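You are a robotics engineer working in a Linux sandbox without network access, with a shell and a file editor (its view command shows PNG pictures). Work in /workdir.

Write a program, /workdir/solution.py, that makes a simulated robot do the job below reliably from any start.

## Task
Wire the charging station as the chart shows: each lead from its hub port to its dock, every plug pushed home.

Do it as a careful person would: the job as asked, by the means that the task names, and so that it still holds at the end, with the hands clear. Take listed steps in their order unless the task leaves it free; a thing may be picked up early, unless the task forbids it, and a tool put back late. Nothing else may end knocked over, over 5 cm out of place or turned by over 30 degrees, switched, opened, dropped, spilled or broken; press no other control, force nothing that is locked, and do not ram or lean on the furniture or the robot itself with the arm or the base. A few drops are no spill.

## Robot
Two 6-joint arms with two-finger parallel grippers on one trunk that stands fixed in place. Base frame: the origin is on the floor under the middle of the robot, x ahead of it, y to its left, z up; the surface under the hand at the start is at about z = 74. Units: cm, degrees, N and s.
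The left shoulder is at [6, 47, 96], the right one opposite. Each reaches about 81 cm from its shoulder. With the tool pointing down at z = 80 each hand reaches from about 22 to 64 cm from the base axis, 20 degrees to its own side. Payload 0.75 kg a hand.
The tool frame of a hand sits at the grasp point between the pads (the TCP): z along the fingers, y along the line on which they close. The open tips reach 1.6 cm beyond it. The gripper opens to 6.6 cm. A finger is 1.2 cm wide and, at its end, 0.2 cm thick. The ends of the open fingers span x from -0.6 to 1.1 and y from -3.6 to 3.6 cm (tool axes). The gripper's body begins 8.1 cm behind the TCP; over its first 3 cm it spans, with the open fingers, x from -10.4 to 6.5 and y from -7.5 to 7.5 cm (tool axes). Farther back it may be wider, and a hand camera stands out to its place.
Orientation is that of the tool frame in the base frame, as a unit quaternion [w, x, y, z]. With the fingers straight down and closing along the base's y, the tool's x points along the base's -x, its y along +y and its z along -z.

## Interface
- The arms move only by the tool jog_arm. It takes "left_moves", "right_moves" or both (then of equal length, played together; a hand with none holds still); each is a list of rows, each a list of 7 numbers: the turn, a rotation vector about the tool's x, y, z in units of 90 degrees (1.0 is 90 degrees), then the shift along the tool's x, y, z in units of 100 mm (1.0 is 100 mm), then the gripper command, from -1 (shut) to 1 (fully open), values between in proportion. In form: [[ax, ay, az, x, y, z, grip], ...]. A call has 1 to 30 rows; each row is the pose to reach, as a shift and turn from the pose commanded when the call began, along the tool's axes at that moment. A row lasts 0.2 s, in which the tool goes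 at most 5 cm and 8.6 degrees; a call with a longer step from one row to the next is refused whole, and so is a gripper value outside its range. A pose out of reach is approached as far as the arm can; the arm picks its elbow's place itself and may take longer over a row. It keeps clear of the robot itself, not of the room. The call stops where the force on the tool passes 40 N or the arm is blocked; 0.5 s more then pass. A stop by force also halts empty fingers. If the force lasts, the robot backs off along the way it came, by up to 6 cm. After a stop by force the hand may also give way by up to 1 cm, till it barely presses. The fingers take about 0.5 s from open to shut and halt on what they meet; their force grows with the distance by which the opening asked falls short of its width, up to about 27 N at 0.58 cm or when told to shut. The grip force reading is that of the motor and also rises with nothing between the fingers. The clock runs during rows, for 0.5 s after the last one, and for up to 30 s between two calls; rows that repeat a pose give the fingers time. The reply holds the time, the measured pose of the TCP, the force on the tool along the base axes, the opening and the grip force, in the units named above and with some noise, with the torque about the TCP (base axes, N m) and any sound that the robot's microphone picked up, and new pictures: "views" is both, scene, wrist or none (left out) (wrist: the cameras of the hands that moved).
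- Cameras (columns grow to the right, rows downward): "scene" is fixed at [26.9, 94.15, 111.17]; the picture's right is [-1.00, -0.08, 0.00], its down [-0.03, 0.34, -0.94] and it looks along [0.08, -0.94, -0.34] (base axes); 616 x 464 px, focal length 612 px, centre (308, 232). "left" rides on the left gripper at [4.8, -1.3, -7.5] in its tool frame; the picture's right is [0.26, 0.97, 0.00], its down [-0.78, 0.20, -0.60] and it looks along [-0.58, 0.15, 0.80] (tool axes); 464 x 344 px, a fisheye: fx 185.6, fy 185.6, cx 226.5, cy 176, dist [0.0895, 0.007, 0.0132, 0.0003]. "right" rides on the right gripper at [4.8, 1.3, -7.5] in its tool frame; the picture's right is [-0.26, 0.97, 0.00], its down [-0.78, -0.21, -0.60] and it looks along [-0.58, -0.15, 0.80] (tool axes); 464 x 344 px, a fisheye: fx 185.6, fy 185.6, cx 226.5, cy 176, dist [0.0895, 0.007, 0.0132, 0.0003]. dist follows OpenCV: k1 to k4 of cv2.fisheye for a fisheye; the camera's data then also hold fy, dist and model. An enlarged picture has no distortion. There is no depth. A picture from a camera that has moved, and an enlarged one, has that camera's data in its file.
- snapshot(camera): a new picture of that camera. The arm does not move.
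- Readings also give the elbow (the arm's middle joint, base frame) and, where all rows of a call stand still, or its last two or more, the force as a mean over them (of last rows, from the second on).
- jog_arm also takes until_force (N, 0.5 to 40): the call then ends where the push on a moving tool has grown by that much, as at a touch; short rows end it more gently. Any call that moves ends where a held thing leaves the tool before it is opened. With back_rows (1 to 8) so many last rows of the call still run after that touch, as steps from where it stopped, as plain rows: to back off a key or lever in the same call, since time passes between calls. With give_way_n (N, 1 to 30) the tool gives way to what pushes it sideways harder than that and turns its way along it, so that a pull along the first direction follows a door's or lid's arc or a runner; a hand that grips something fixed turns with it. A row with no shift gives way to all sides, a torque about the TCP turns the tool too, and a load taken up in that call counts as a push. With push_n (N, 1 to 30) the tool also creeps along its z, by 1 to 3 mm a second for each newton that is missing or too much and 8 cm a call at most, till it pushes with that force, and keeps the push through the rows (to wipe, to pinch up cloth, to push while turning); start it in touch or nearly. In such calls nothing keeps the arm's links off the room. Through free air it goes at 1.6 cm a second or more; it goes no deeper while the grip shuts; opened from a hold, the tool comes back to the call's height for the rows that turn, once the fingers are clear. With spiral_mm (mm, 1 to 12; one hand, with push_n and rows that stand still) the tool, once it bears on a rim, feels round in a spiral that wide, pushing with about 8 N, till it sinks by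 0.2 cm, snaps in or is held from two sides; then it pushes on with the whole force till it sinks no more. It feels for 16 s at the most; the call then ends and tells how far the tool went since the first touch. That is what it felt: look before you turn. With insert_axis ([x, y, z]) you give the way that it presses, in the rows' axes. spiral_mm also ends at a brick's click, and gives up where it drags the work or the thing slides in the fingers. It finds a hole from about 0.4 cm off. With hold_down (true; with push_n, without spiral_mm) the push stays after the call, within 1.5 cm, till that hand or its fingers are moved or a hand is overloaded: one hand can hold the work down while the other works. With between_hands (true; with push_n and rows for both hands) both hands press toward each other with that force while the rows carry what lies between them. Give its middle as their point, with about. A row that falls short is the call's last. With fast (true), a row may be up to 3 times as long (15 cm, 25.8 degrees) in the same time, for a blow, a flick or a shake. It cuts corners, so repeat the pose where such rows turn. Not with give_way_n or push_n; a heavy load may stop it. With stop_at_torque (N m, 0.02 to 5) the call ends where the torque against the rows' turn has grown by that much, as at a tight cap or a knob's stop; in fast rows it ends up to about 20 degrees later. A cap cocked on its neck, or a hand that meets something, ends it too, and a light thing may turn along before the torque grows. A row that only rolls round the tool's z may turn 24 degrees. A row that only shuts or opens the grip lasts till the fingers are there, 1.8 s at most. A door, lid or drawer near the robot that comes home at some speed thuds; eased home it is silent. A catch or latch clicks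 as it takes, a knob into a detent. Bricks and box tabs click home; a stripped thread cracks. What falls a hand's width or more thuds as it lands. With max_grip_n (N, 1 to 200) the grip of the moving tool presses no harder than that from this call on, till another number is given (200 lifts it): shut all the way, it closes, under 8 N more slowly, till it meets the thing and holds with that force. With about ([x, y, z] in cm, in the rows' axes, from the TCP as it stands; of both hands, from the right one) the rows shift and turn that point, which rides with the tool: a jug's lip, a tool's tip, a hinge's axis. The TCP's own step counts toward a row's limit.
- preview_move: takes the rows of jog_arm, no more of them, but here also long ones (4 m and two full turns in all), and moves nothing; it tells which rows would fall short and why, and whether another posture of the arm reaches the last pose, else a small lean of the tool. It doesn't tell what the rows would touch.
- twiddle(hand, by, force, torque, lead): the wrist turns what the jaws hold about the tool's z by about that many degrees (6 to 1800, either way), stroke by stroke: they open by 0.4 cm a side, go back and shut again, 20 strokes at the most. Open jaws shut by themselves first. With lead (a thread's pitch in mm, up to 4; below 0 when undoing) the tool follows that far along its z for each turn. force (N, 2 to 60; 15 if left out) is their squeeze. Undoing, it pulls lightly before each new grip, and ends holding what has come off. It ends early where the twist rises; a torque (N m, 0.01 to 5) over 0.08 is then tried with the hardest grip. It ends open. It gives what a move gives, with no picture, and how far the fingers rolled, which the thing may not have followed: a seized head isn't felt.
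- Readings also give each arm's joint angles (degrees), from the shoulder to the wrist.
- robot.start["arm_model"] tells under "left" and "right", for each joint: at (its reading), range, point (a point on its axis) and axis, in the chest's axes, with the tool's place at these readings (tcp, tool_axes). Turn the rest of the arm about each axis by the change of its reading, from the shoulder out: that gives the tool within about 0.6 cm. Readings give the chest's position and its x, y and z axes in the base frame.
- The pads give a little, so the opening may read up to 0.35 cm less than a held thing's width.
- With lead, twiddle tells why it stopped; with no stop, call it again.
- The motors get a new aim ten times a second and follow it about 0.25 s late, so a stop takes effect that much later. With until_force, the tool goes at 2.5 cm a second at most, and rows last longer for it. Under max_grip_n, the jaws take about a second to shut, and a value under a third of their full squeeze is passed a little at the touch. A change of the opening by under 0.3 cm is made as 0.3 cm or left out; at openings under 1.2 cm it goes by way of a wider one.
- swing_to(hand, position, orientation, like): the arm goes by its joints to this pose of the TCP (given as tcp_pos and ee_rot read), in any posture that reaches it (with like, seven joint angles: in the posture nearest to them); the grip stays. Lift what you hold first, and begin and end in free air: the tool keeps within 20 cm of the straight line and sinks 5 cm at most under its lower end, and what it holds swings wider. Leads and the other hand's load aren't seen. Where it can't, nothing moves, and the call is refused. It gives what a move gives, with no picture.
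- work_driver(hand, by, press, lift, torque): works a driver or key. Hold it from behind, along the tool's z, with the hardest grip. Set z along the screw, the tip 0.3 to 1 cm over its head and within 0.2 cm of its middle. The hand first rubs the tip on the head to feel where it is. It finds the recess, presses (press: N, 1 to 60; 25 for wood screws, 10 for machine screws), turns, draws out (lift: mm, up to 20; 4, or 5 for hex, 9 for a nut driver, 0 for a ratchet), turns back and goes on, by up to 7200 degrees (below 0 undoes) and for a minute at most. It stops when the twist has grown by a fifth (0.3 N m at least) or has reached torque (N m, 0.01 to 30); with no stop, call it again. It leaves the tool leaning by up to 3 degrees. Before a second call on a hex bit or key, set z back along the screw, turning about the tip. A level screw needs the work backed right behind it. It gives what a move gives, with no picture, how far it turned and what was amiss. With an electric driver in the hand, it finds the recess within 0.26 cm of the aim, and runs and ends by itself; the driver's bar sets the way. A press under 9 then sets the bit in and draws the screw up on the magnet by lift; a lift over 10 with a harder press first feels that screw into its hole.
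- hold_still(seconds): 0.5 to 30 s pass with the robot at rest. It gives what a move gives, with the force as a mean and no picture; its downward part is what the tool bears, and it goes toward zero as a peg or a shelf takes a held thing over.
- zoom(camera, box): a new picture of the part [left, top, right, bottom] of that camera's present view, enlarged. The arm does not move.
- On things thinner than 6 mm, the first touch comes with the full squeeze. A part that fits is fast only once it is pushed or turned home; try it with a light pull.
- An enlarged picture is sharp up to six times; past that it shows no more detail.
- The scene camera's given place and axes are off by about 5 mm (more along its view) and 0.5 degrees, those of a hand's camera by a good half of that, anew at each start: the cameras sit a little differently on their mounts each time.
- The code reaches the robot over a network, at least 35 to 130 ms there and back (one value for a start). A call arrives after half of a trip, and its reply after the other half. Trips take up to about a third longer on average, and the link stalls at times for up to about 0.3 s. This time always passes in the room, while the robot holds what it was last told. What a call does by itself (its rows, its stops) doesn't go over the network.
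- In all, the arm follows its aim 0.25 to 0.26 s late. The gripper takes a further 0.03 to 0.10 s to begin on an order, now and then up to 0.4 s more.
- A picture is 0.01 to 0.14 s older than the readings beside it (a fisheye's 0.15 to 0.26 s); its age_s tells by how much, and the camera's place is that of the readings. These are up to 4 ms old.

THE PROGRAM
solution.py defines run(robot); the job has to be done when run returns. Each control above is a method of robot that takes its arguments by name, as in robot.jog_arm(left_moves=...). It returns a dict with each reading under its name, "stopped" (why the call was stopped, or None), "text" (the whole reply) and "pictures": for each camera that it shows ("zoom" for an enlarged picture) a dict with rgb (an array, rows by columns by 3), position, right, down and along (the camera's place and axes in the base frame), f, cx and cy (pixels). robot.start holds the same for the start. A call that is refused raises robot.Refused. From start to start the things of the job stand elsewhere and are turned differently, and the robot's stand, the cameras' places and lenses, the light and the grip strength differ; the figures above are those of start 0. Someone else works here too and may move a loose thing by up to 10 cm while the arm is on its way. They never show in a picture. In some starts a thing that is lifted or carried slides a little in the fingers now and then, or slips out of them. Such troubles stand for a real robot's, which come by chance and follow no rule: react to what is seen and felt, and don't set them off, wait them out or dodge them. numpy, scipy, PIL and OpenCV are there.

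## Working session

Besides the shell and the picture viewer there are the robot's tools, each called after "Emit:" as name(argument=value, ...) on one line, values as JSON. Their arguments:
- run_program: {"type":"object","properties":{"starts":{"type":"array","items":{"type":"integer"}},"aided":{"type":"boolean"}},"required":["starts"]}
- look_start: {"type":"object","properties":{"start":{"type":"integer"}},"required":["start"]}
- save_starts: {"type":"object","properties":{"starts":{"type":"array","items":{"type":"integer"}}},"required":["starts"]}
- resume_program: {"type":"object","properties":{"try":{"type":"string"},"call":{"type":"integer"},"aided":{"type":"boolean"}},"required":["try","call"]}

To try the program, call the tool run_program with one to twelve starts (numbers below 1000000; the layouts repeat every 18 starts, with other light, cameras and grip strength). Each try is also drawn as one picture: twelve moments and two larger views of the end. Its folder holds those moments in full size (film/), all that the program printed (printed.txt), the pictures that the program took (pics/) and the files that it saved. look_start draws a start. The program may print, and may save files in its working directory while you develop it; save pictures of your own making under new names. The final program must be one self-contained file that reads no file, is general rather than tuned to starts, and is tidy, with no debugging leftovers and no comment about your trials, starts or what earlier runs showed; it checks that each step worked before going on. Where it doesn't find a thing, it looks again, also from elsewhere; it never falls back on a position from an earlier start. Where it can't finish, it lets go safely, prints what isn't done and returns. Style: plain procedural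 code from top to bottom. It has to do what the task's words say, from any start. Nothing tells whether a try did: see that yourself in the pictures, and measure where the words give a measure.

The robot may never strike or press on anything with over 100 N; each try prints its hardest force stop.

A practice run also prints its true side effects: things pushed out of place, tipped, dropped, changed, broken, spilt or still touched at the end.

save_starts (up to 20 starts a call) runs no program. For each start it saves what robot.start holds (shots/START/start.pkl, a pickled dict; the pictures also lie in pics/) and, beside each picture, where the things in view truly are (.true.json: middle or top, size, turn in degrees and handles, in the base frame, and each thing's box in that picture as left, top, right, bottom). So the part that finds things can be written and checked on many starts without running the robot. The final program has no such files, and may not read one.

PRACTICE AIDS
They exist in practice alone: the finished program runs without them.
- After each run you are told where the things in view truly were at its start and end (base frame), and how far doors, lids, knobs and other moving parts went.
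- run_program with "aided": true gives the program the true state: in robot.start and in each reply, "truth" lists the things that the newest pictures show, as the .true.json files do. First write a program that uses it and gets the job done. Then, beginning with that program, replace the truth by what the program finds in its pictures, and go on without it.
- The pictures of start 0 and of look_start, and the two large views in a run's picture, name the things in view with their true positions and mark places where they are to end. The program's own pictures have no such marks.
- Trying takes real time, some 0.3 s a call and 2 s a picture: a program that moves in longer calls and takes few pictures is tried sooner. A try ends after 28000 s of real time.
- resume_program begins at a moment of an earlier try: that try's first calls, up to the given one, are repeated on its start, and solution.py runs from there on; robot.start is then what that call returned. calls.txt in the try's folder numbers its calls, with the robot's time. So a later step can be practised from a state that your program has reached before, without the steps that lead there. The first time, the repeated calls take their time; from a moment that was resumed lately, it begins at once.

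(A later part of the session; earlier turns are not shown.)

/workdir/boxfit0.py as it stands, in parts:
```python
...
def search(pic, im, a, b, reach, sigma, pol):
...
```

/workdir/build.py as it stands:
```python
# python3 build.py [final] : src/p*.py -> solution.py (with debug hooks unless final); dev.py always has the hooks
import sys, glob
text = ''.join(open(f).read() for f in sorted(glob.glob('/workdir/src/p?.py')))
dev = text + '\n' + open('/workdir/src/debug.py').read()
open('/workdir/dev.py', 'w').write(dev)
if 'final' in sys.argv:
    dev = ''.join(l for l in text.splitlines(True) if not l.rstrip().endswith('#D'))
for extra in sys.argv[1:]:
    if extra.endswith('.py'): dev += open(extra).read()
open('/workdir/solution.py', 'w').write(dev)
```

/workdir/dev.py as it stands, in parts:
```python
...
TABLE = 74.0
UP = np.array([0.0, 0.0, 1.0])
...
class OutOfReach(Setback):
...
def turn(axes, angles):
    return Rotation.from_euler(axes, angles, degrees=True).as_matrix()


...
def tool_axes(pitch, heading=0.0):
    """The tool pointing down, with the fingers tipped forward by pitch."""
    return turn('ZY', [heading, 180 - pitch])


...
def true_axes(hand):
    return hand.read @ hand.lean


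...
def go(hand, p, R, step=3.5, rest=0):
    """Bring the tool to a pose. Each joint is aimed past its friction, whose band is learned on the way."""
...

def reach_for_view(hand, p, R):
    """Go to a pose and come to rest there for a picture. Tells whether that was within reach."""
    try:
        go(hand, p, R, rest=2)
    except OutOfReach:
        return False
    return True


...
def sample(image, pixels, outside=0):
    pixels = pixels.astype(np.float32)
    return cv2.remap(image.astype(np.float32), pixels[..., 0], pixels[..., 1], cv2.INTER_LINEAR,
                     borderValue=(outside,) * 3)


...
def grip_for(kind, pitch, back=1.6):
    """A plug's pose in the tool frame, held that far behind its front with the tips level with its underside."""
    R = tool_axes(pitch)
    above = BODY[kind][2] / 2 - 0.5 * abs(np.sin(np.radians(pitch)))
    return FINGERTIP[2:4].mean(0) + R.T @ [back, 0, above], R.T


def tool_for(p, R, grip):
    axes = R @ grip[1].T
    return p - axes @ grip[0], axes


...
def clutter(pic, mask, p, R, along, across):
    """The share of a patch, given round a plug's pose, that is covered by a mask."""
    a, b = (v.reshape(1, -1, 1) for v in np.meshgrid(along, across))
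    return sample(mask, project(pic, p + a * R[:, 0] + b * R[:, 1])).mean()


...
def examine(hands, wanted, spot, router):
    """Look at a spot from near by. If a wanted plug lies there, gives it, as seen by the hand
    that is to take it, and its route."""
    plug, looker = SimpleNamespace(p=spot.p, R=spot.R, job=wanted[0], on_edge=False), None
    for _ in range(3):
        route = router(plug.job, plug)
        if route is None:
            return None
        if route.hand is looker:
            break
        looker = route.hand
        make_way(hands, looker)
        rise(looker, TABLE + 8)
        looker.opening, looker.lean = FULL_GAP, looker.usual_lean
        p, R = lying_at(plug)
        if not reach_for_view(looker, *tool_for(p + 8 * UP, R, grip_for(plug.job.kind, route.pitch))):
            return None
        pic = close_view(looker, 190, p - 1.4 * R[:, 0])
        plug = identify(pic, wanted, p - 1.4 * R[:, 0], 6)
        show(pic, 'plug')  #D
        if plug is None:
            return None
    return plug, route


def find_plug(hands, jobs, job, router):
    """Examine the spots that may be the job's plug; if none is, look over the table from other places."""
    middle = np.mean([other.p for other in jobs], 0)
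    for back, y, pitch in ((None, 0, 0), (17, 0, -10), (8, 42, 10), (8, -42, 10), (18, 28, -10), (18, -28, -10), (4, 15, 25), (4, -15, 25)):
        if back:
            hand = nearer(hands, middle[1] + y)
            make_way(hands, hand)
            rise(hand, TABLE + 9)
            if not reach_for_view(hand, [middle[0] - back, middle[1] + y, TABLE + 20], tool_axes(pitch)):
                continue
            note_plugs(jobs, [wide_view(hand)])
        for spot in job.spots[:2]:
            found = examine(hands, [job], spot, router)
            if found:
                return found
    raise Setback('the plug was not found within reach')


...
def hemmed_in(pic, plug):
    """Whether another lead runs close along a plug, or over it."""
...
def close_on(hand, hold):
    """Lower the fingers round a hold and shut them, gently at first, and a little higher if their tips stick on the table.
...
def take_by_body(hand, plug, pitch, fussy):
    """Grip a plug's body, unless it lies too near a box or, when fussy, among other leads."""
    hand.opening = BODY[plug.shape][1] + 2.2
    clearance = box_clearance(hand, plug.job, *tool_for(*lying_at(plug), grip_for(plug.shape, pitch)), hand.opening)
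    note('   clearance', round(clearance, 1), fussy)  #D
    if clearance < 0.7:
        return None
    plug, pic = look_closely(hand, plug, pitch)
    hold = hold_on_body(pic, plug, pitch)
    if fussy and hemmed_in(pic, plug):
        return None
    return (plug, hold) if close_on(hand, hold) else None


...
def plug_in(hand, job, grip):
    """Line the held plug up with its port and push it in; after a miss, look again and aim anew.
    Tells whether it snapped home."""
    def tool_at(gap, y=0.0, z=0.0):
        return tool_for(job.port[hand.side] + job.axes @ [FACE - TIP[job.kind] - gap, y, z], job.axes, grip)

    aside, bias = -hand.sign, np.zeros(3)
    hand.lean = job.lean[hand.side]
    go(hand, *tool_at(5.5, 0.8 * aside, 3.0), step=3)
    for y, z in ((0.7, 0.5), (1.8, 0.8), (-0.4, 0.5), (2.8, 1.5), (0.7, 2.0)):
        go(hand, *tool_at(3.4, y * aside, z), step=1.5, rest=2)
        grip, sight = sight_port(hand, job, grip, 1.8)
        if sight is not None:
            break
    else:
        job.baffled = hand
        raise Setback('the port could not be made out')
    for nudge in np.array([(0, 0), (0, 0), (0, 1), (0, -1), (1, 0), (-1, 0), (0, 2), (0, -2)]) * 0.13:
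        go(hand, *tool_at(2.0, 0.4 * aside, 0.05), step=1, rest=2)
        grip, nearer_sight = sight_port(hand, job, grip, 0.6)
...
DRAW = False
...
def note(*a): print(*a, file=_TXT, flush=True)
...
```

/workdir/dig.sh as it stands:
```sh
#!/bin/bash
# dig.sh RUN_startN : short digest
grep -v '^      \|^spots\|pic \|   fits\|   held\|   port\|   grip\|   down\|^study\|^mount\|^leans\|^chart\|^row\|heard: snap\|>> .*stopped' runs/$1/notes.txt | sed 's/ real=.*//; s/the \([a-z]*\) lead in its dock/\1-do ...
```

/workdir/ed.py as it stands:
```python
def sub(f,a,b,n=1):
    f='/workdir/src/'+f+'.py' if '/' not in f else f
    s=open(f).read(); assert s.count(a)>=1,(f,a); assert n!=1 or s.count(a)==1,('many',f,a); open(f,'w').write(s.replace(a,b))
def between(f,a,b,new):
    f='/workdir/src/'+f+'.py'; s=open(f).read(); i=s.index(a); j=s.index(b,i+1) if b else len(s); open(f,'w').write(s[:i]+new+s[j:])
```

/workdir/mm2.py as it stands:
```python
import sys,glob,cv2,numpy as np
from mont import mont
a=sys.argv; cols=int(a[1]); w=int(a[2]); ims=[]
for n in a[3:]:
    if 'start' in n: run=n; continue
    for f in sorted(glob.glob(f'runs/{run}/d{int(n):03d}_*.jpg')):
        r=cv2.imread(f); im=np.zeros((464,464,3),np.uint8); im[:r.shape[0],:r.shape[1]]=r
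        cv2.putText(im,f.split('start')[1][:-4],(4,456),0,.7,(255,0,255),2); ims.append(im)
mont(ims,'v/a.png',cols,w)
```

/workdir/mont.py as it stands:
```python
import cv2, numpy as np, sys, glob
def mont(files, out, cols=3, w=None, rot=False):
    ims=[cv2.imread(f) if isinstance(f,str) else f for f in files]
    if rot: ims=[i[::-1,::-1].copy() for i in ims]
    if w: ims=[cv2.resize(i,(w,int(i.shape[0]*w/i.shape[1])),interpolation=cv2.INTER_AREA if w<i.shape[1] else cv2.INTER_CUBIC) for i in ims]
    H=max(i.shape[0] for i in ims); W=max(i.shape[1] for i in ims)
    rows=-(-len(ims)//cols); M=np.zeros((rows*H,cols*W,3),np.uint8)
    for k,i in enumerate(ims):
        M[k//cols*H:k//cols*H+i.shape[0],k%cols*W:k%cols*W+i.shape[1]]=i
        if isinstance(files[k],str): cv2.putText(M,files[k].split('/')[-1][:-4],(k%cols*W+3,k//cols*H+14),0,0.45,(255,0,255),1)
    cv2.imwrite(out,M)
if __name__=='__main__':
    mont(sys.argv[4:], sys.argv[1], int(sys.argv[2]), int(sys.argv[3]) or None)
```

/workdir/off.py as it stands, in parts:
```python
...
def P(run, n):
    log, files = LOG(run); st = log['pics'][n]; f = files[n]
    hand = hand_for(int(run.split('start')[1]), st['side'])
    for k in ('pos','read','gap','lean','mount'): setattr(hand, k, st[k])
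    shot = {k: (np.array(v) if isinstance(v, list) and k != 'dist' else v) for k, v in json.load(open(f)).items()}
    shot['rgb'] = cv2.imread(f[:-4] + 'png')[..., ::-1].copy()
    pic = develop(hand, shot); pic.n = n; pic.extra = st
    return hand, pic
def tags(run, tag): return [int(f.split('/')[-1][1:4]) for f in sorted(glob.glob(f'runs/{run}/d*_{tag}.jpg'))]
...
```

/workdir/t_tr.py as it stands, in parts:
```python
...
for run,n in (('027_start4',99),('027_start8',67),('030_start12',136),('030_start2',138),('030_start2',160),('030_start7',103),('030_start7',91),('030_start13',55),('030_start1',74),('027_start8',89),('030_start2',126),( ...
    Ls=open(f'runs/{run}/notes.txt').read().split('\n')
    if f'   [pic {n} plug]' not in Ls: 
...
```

View /workdir/v/a.png

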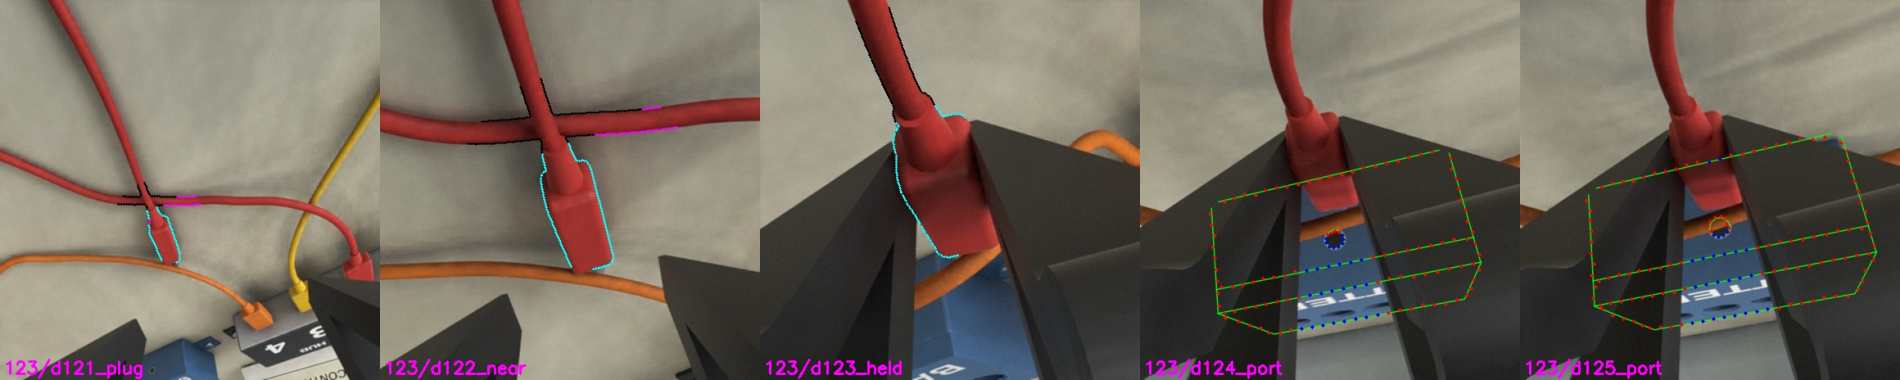

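```bash
cd /workdir && ./dig.sh 037_start122 | cut -c1-200 | tail -4; awk '/JOB the red lead in its dock/,0' runs/037_start122/notes.txt | grep "pic " | tr '\n' ' '; echo;  awk '/JOB the red lead in its dock/,0' runs/037_start120/notes.txt | grep -v "^spots\|^      \|fits\|inspect" | cut -c1-150; grep -h "^study\|^leans" runs/037_start120/notes.txt
```

```text
red-dock 1 t=371.2|route right 30 barrel [40.3 -8.2 74.1] -25 True| clearance 9.4 True| hemmed 0.0 0.0| R snap 0.77
yellow-hub 0 t=409.9|route right 10 wide [ 43.3 -50.2 74.3] -23 True| clearance 6.5 True| hemmed 0.0 0.0| R snap 0.75
yellow-dock 0 t=448.6|route right 25 barrel [ 35.3 -37.3 74.1] -74 False| clearance 10.1 True| hemmed 0.0 0.0| put [34.3 5.3 74.5]
yellow-dock 1 t=484.4|route left 30 barrel [34.8 1.9 74.7] -13 True| clearance 15.1 True| hemmed 0.0 0.0| R snap 0.99| insp orange slim 0.19| insp red barrel 0.09| insp orange wide 0.12| insp yellow w
   [pic 64 plug]    [pic 65 near]    [pic 69 plug]    [pic 70 near]    [pic 72 port]    [pic 73 port]    [pic 76 plug]    [pic 77 near]    [pic 79 port]    [pic 80 port]    [pic 83 plug]    [pic 84 near]    [pic 88 plug]    [pic 89 near]    [pic 91 port]    [pic 92 port]    [pic 93 inspect]    [pic 93 inspect]    [pic 94 inspect]    [pic 94 inspect]    [pic 95 inspect]    [pic 95 inspect]    [pic 96 inspect]    [pic 96 inspect]    [pic 97 inspect]    [pic 97 inspect]    [pic 98 inspect]    [pic 98 inspect]    [pic 99 inspect]    [pic 99 inspect]    [pic 100 inspect]    [pic 100 inspect] 
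JOB the red lead in its dock 0 t=403.4 real=690 cpu=56
   [pic 77 plug]
route left 25 barrel [42.9 37.4 74.4] 52 False
   clearance 9.1 True
   [pic 78 near]
   hemmed 1.0 0.0
   [pic 79 near]
   [pic 79 near]
   grip cable 8 1.05 -0.02 down [ 0.12 -0.01 -0.  ] [-2.1  1.5  2.2] gap -0.18 9.8 427.6
   unsound 0.26 26.8
   put [39.   1.3 74.5] [-0.05  0.02  0.03] [-2.5  3.5  1. ]
JOB the red lead in its dock 1 t=443.2 real=763 cpu=62
   [pic 82 plug]
route right 30 barrel [37.1  6.1 74.7] 14 True
   clearance 17.2 True
   [pic 83 near]
   hemmed 0.0 0.0
   grip barrel 1.7 1.6 -0.03 down [-0.29  0.35  0.16] [0.7 0.8 4.8] gap -0.05 9.9 460.8
   held [-1.37 -0.    2.37] [-0.2 33.9  0.1] 3.9 0.57 1.06 23.5 5
   held [-1.32 -0.01  2.32] [-0.1 34.5 -0.1] 4.4 0.95 1.06 23.5 1
   [pic 85 port]
   port [ 0.62  0.14 -0.01] [ 0.8  0.9 -0.1] 0.32 1.5 [-0.62 -0.24  1.48]
   held [-1.32  0.    2.34] [-0.1 34.5 -0. ] 4.3 0.87 1.06 22.8 1
   [pic 86 port]
   port [ 0.46  0.27 -0.3 ] [ 0.5  0.3 -0.2] 0.4 1.8 [-0.46 -0.31  1.8 ]
   held [-1.33 -0.    2.3 ] [-0.1 34.9 -0. ] 4.0 0.85 1.06 23.0 1
   [pic 87 port]
   port [ 1.23  0.15 -0.2 ] [ 0.4 -0.1 -0.1] 0.45 1.6 [-1.23 -0.35  1.6 ]
   held [-1.29 -0.    2.31] [-0.  34.8  0. ] 4.4 0.93 1.06 23.7 1
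   [pic 88 port]
   port [ 0.72 -0.   -0.29] [-0.1 -0.5 -0.1] 0.45 0.8 [-0.71  1.07  1.73]
   held [-1.32  0.01  2.34] [-0.1 34.5 -0.1] 4.4 0.94 1.06 23.5 1
   [pic 89 port]
   port [ 0.12 -0.   -0.13] [ 0.1 -0.8 -0.1] 0.32 1.7 [-0.12 -0.03  1.66]
SETBACK the port could not be made out
JOB the red lead in its dock 2 t=483.4 real=830 cpu=66
study right barrel [ 53.88 -12.96  76.76] [0.3 0.6 0.5] 0.99 4.1
   [pic 93 plug]
route right 30 barrel [ 49.7 -12.4  74.6] -11 True
   clearance 3.6 True
   [pic 94 near]
   hemmed 0.0 0.0
   grip barrel 1.7 1.6 -0.03 down [ 0.02 -0.09 -0.14] [-1.2 -1.1  2.2] gap -0.06 10.9 503.1
   held [-1.19  0.01  1.98] [-0.1 31.   0.1] 5.1 0.97 1.06 23.9 1
   held [-1.14 -0.02  1.96] [-0.1 32.   0. ] 4.9 0.93 1.06 23.9 1
   [pic 96 port]
   port [-0.47  0.39 -0.34] [ 0.4  1.2 -0.1] 0.93 5.1 [ 0.47 -0.06 -0.19]
   held [-1.14 -0.02  1.92] [-0.3 32.3 -0.1] 4.7 0.88 1.06 24.0 1
   [pic 97 port]
   port [-0.01 -0.04  0.02] [0. 0. 0.] 0.93 6.1 [0.01 0.01 0.01]
   >> 520.0 ['heard: snap']
   RESULT red barrel right snap 0.95
JOB the yellow lead in hub port 3 0 t=523.9 real=894 cpu=70
   [pic 100 plug]
route right -5 wide [ 39.3 -44.6  74.5] -6 False
   clearance 12.6 True
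   [pic 101 near]
   hemmed 0.0 0.0
   grip wide 2.3 1.05 0.1 down [ 0.18 -0.26  0.13] [-2.5 -2.6  2.7] gap -0.04 6.7 544.5
   held [-1.88  0.    0.98] [-0.2 -8.5 -0.3] 8.8 0.89 1.6 24.0 1
   put [39.   1.3 74.5] [ 0.02 -0.11 -0.03] [-2.6 -3.9  0.2]
JOB the yellow lead in hub port 3 1 t=559.7 real=955 cpu=77
   [pic 105 plug]
route left 30 wide [39.7  2.  74.2] 32 True
   clearance 13.9 True
   [pic 106 near]
   hemmed 0.0 0.0
   grip wide 1.7 1.6 -0.03 down [-0.01 -0.18  0.1 ] [-2.  -0.8  6. ] gap -0.04 7.3 577.4
   held [-1.25  0.02  2.24] [ 0.2 29.9  0.2] 6.3 1.0 1.58 25.2 1
   held [-1.27  0.02  2.25] [ 0.  27.7  0. ] 6.6 1.0 1.58 25.9 1
   [pic 108 port]
   port [ 0.28  0.07 -0.04] [0.1 0.2 0. ] 0.82 14.1 [-0.28 -0.04  0.1 ]
   held [-1.27  0.03  2.22] [ 0.  27.7  0. ] 6.5 0.96 1.58 25.1 1
   [pic 109 port]
   port [-0.04  0.01  0.  ] [-0.   0.2  0.1] 0.82 11.0 [ 0.04  0.03 -0.04]
   >> 595.6 ['heard: snap']
   RESULT yellow wide left snap 0.61
JOB the yellow lead in its dock 0 t=600.6 real=1022 cpu=79
   [pic 112 plug]
route right 25 barrel [ 43.6 -30.   74.5] -66 False
   clearance 7.4 True
   [pic 113 near]
   hemmed 0.0 0.0
   grip barrel 1.7 1.6 -0.03 down [0.06 0.09 0.29] [-0.4 -1.   0.1] gap -0.03 5.8 621.2
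   held [-1.26  0.03  2.24] [ 0.  28.6  0.1] 5.5 0.98 1.06 23.2 1
   put [39.  -1.2 74.5] [0.   0.03 0.17] [ 0.7  0.6 -0.6]
JOB the yellow lead in its dock 1 t=637.9 real=1078 cpu=84
   [pic 117 plug]
route left 30 barrel [40.5 -2.6 74.3] -1 True
   clearance 14.7 True
   [pic 118 near]
   hemmed 0.0 0.0
   grip barrel 1.7 1.6 -0.03 down [ 0.15 -0.23  0.33] [-0.9  0.1  0.4] gap -0.06 10.6 656.8
   held [-1.13  0.05  2.16] [-0.1 30.3  0.1] 4.2 0.77 1.06 23.0 1
   held [-1.01  0.02  2.33] [-0.1 35.1 -0.1] 4.8 0.96 1.06 23.9 1
   [pic 120 port]
   port [0.05 0.14 0.04] [ 0.3 -0.5 -0.2] 0.92 15.8 [-0.05 -0.01  0.02]
   held [-1.03  0.02  2.3 ] [-0.1 35.  -0.1] 4.7 0.92 1.06 23.6 1
   [pic 121 port]
   port [ 0.08 -0.03  0.13] [-0.3 -0.3  0.2] 0.91 10.6 [-0.08 -0.    0.01]
   >> 674.5 ['heard: snap']
   RESULT yellow barrel left snap 0.85
END [] t=711.4 real=1165 cpu=93
study left wide [54.6   5.33 76.28] [0.5 0.  1. ] 0.98 10.2
study right wide [54.16  6.89 77.33] [1.8 0.8 2.7] 0.38 10.7
study right wide [53.98  7.22 77.36] [ 1.1 -4.2  3.1] 0.99 13.8
study left barrel [54.64 24.72 76.32] [0.1 0.3 0.7] 0.97 9.3
study left slim [54.44 39.6  76.25] [-0.   0.4 -0. ] 0.81 10.3
study left barrel [49.54 61.08 75.03] [ -7.2 -10.8  -5.7] 0.26 0.4
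study left barrel [47.28 61.68 74.01] [  3.3 -13.4  -4.2] 0.26 0.2
study left slim [51.37 58.76 78.27] [-0.1  1.   0.3] 0.2 0.5
study right barrel [ 54.89 -13.09  76.86] [ 0.2 -4.3  2.2] 0.99 4.6
study right slim [ 54.43 -29.21  76.58] [-2.4  0.3 -0.6] 0.8 11.5
leans left [[0.9, -0.0, 0.6], [0.4, -0.3, 0.6], [0.4, -0.6, 0.6]]
leans right [[3.0, 4.2, 1.4], [1.3, 4.3, 1.8], [-1.2, 3.9, 1.9]]
study right barrel [ 53.88 -12.96  76.76] [0.3 0.6 0.5] 0.99 4.1
```

```bash
cd /workdir && python3 mm2.py 5 380 037_start120 83 85 86 87 88 89 96 037_start122 70 71 72
```

```text
(no output)
```

View /workdir/v/a.png

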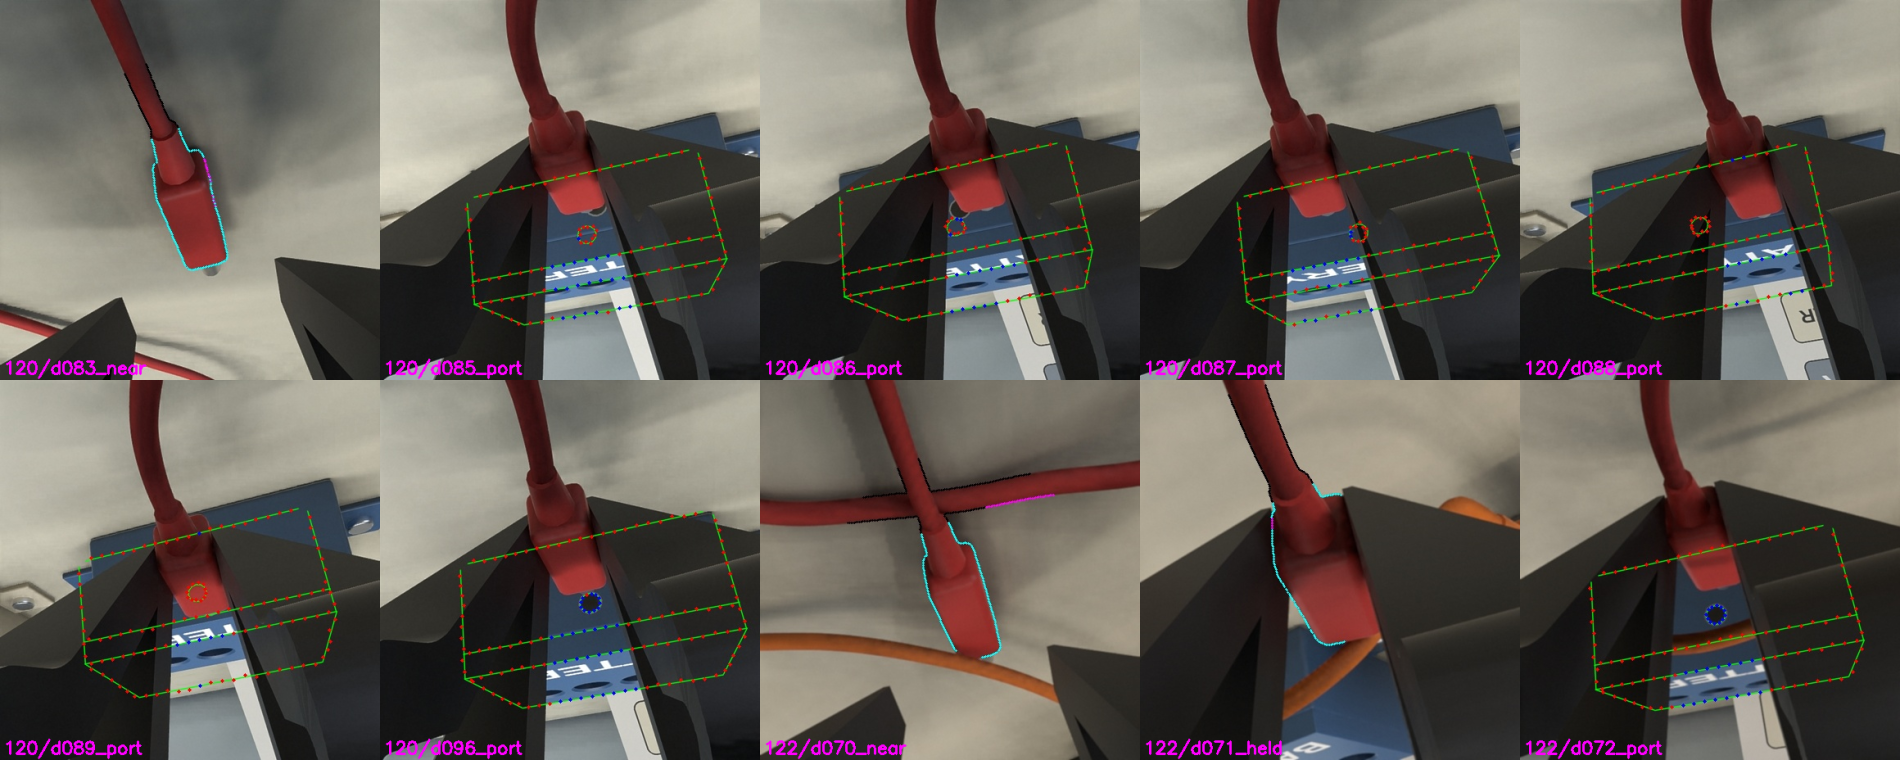

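```bash
cd /workdir && cat > t_lk.py <<'E'
import glob,re,numpy as np,collections
C=collections.Counter(); D=[]
for f in sorted(glob.glob('runs/03[3-7]_start*/notes.txt')):
    if '036_start104' in f or '035_start51' in f: continue
    for job in open(f).read().split('JOB ')[1:]:
        ports=re.findall(r'   port \[(.*?)\] \[(.*?)\] ([\d.]+) ([\d.]+)',job)
        if not ports: continue
        k=next((i for i,p in enumerate(ports) if float(p[2])>=0.55),-1); C[k]+=1
        side=re.search(r'route (\w+)',job)[1]
        if k>=0: D.append([*np.array(ports[k][0].split(),float)*[1,1 if side=='left' else -1,1],k])
        if k!=0: print(f.split('/')[1],job[:30].strip(),side,k,ports[k])
D=np.array(D); print(C); print(np.percentile(D[:,:3],[0,1,5,50,95,99,100],axis=0).round(2).T)
E
python3 t_lk.py
```

```text
033_start11 the red lead in hub port 2 0 t left 4 (' 0.32 -0.17  0.05', ' 0.2 -0.  -0.2', '0.68', '10.2')
033_start12 the orange lead in its dock 1 right 1 ('-0.64  1.38 -0.23', ' 1.2  1.4 -0.2', '0.9', '10.2')
033_start12 the red lead in its dock 1 t=4 right 1 ('-0.58  0.6  -0.3 ', '0.5 1.7 0. ', '0.89', '5.1')
033_start3 the green lead in its dock 2 t left 1 ('-0.39 -1.26 -0.04', '-1.   0.1  0.4', '0.83', '13.8')
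033_start3 the yellow lead in its dock 1 left 1 ('-0.54 -0.72 -0.15', '-0.2  0.1 -0.1', '0.92', '15.5')
034_start18 the red lead in its dock 1 t=4 right 1 ('0.28 0.09 0.35', ' 0.3 -0.6  0.1', '0.82', '4.7')
035_start20 the orange lead in its dock 2 right 2 (' 0.44 -0.35 -0.14', '-0.  -0.1  0. ', '0.77', '14.5')
035_start20 the orange lead in hub port 4 right 4 ('0.09 0.32 0.34', ' 0.2 -0.3 -0.2', '0.7', '14.6')
035_start21 the green lead in its dock 2 t left 1 ('-0.47 -1.07 -0.36', '-1.9  0.1  0.6', '0.81', '11.7')
035_start30 the orange lead in its dock 1 right 3 ('-0.61  1.32 -0.32', ' 0.7  1.7 -0.2', '0.83', '7.8')
035_start30 the red lead in its dock 1 t=4 right 1 ('-0.45  0.56 -0.36', '0.5 1.5 0. ', '0.88', '4.8')
036_start102 the orange lead in its dock 2 right 1 ('-0.62  1.2  -0.16', ' 1.1  0.6 -0.2', '0.92', '12.6')
036_start102 the red lead in its dock 1 t=4 right 1 ('-0.38  0.49 -0.33', ' 0.9  1.6 -0.1', '0.91', '4.0')
036_start111 the green lead in its dock 2 t left 1 ('-0.27 -1.18 -0.05', '-1.6  0.9  0.3', '0.86', '14.3')
037_start118 the yellow lead in its dock 1 left 1 (' 0.12 -0.29  0.03', '-0.  -0.5 -0.1', '0.91', '12.9')
037_start120 the orange lead in its dock 1 right 1 ('-0.72  1.24 -0.25', ' 1.9  1.6 -0.4', '0.92', '11.2')
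037_start120 the red lead in its dock 1 t=4 right -1 (' 0.12 -0.   -0.13', ' 0.1 -0.8 -0.1', '0.32', '1.7')
Counter({0: 451, 1: 12, 4: 2, 2: 1, 3: 1, -1: 1})
[[-0.72 -0.55 -0.26  0.08  0.41  0.63  0.85]
 [-1.38 -1.19 -0.34  0.03  0.4   0.62  0.74]
 [-0.36 -0.32 -0.2   0.04  0.36  0.48  0.69]]
```

```bash
cd /workdir && cat > e3.py <<'E'
from ed import *
sub('p1','''def reach_for_view(hand, p, R):
    """Go to a pose and come to rest there for a picture. Tells whether that was within reach."""
    try:
        go(hand, p, R, rest=2)
''','''def try_going(hand, p, R, **pace):
    """Go to a pose if that is within reach, and tell whether it was."""
    try:
        go(hand, p, R, **pace)
''')
sub('p5',"if not reach_for_view(looker, *tool_for(p + 8 * UP, R, grip_for(plug.job.kind, route.pitch))):","if not try_going(looker, *tool_for(p + 8 * UP, R, grip_for(plug.job.kind, route.pitch)), rest=2):")
sub('p5',"if not reach_for_view(hand, [middle[0] - back, middle[1] + y, TABLE + 20], tool_axes(pitch)):","if not try_going(hand, [middle[0] - back, middle[1] + y, TABLE + 20], tool_axes(pitch), rest=2):")
sub('p5','''    """Grip a plug's body, unless it lies too near a box or, when fussy, among other leads."""''','''    """Grip a plug's body, unless it lies too near a box or, when fussy, among other leads.
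    If a cable runs across its tip, draw it back from under that, so that the cable is not lifted with it."""''')
sub('p5','''    if fussy and hemmed_in(pic, plug):
        return None
    return (plug, hold) if close_on(hand, hold) else None
''','''    if (fussy and hemmed_in(pic, plug)) or not close_on(hand, hold):
        return None
    if clutter(pic, np.any(list(pic.lead.values()), 0), plug.p, plug.R, np.arange(0.6, 2, 0.05), [0]) > 0.1:
        note('   DRAW BACK')  #D
        try_going(hand, hand.pos + 0.3 * UP - 2 * hold.R[:, 0], true_axes(hand), step=1)
    return plug, hold
''')
sub('p5','''    for y, z in ((0.7, 0.5), (1.8, 0.8), (-0.4, 0.5), (2.8, 1.5), (0.7, 2.0)):
        go(hand, *tool_at(3.4, y * aside, z), step=1.5, rest=2)
''','''    for gap, y, z in ((3.4, 0.7, 0.5), (3.9, 1.8, 0.4), (3.9, -0.4, 0.4), (4.2, 0.9, -0.4), (3.4, 2.8, 1.5), (3.4, 0.7, 2)):
        go(hand, *tool_at(gap, y * aside, z), step=1.5, rest=2)
''')
E
python3 e3.py && python3 build.py && grep -n reach_for_view src/*.py; cat > t_tip.py <<'E'
from off import *
import sys,random
random.seed(1)
J=[('037_start123',122),('037_start122',70)]
A=[(r.split('/')[1],n) for r in sorted(glob.glob('runs/037_start*')) for n in tags(r.split('/')[1],'near')]
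J+=random.sample(A,70)
for run,n in J:
    txt=open(f'runs/{run}/notes.txt').read()
    pre=txt[:txt.index(f'[pic {n} near]')]
    m=re.findall(r'\(array\(\[(.*?)\]\), array\(\[(.*?)\]\)\)',pre)[-1]
    p=np.array(m[0].split(','),float); R=turn('ZYX',np.array(m[1].split(','),float))
    hand,pic=P(run,n)
    c=clutter(pic,np.any(list(pic.lead.values()),0),p,R,np.arange(0.6,2,0.05),[0])
    if c>0.02: print(run,n,round(float(c),2))
E
python3 t_tip.py
```

```text
037_start123 122 0.72
037_start122 70 0.78
037_start104 69 0.38
037_start116 79 0.04
037_start120 83 0.05
037_start121 108 0.12
037_start120 118 0.08
037_start120 94 0.15
```

```bash
cd /workdir && sed -i 's/np.arange(0.6, 2, 0.05), \[0\]) > 0.1:/np.arange(0.6, 2, 0.05), [0]) > 0.2:/' src/p5.py && python3 build.py && python3 -c "import dev"
```

```text
(no output)
```

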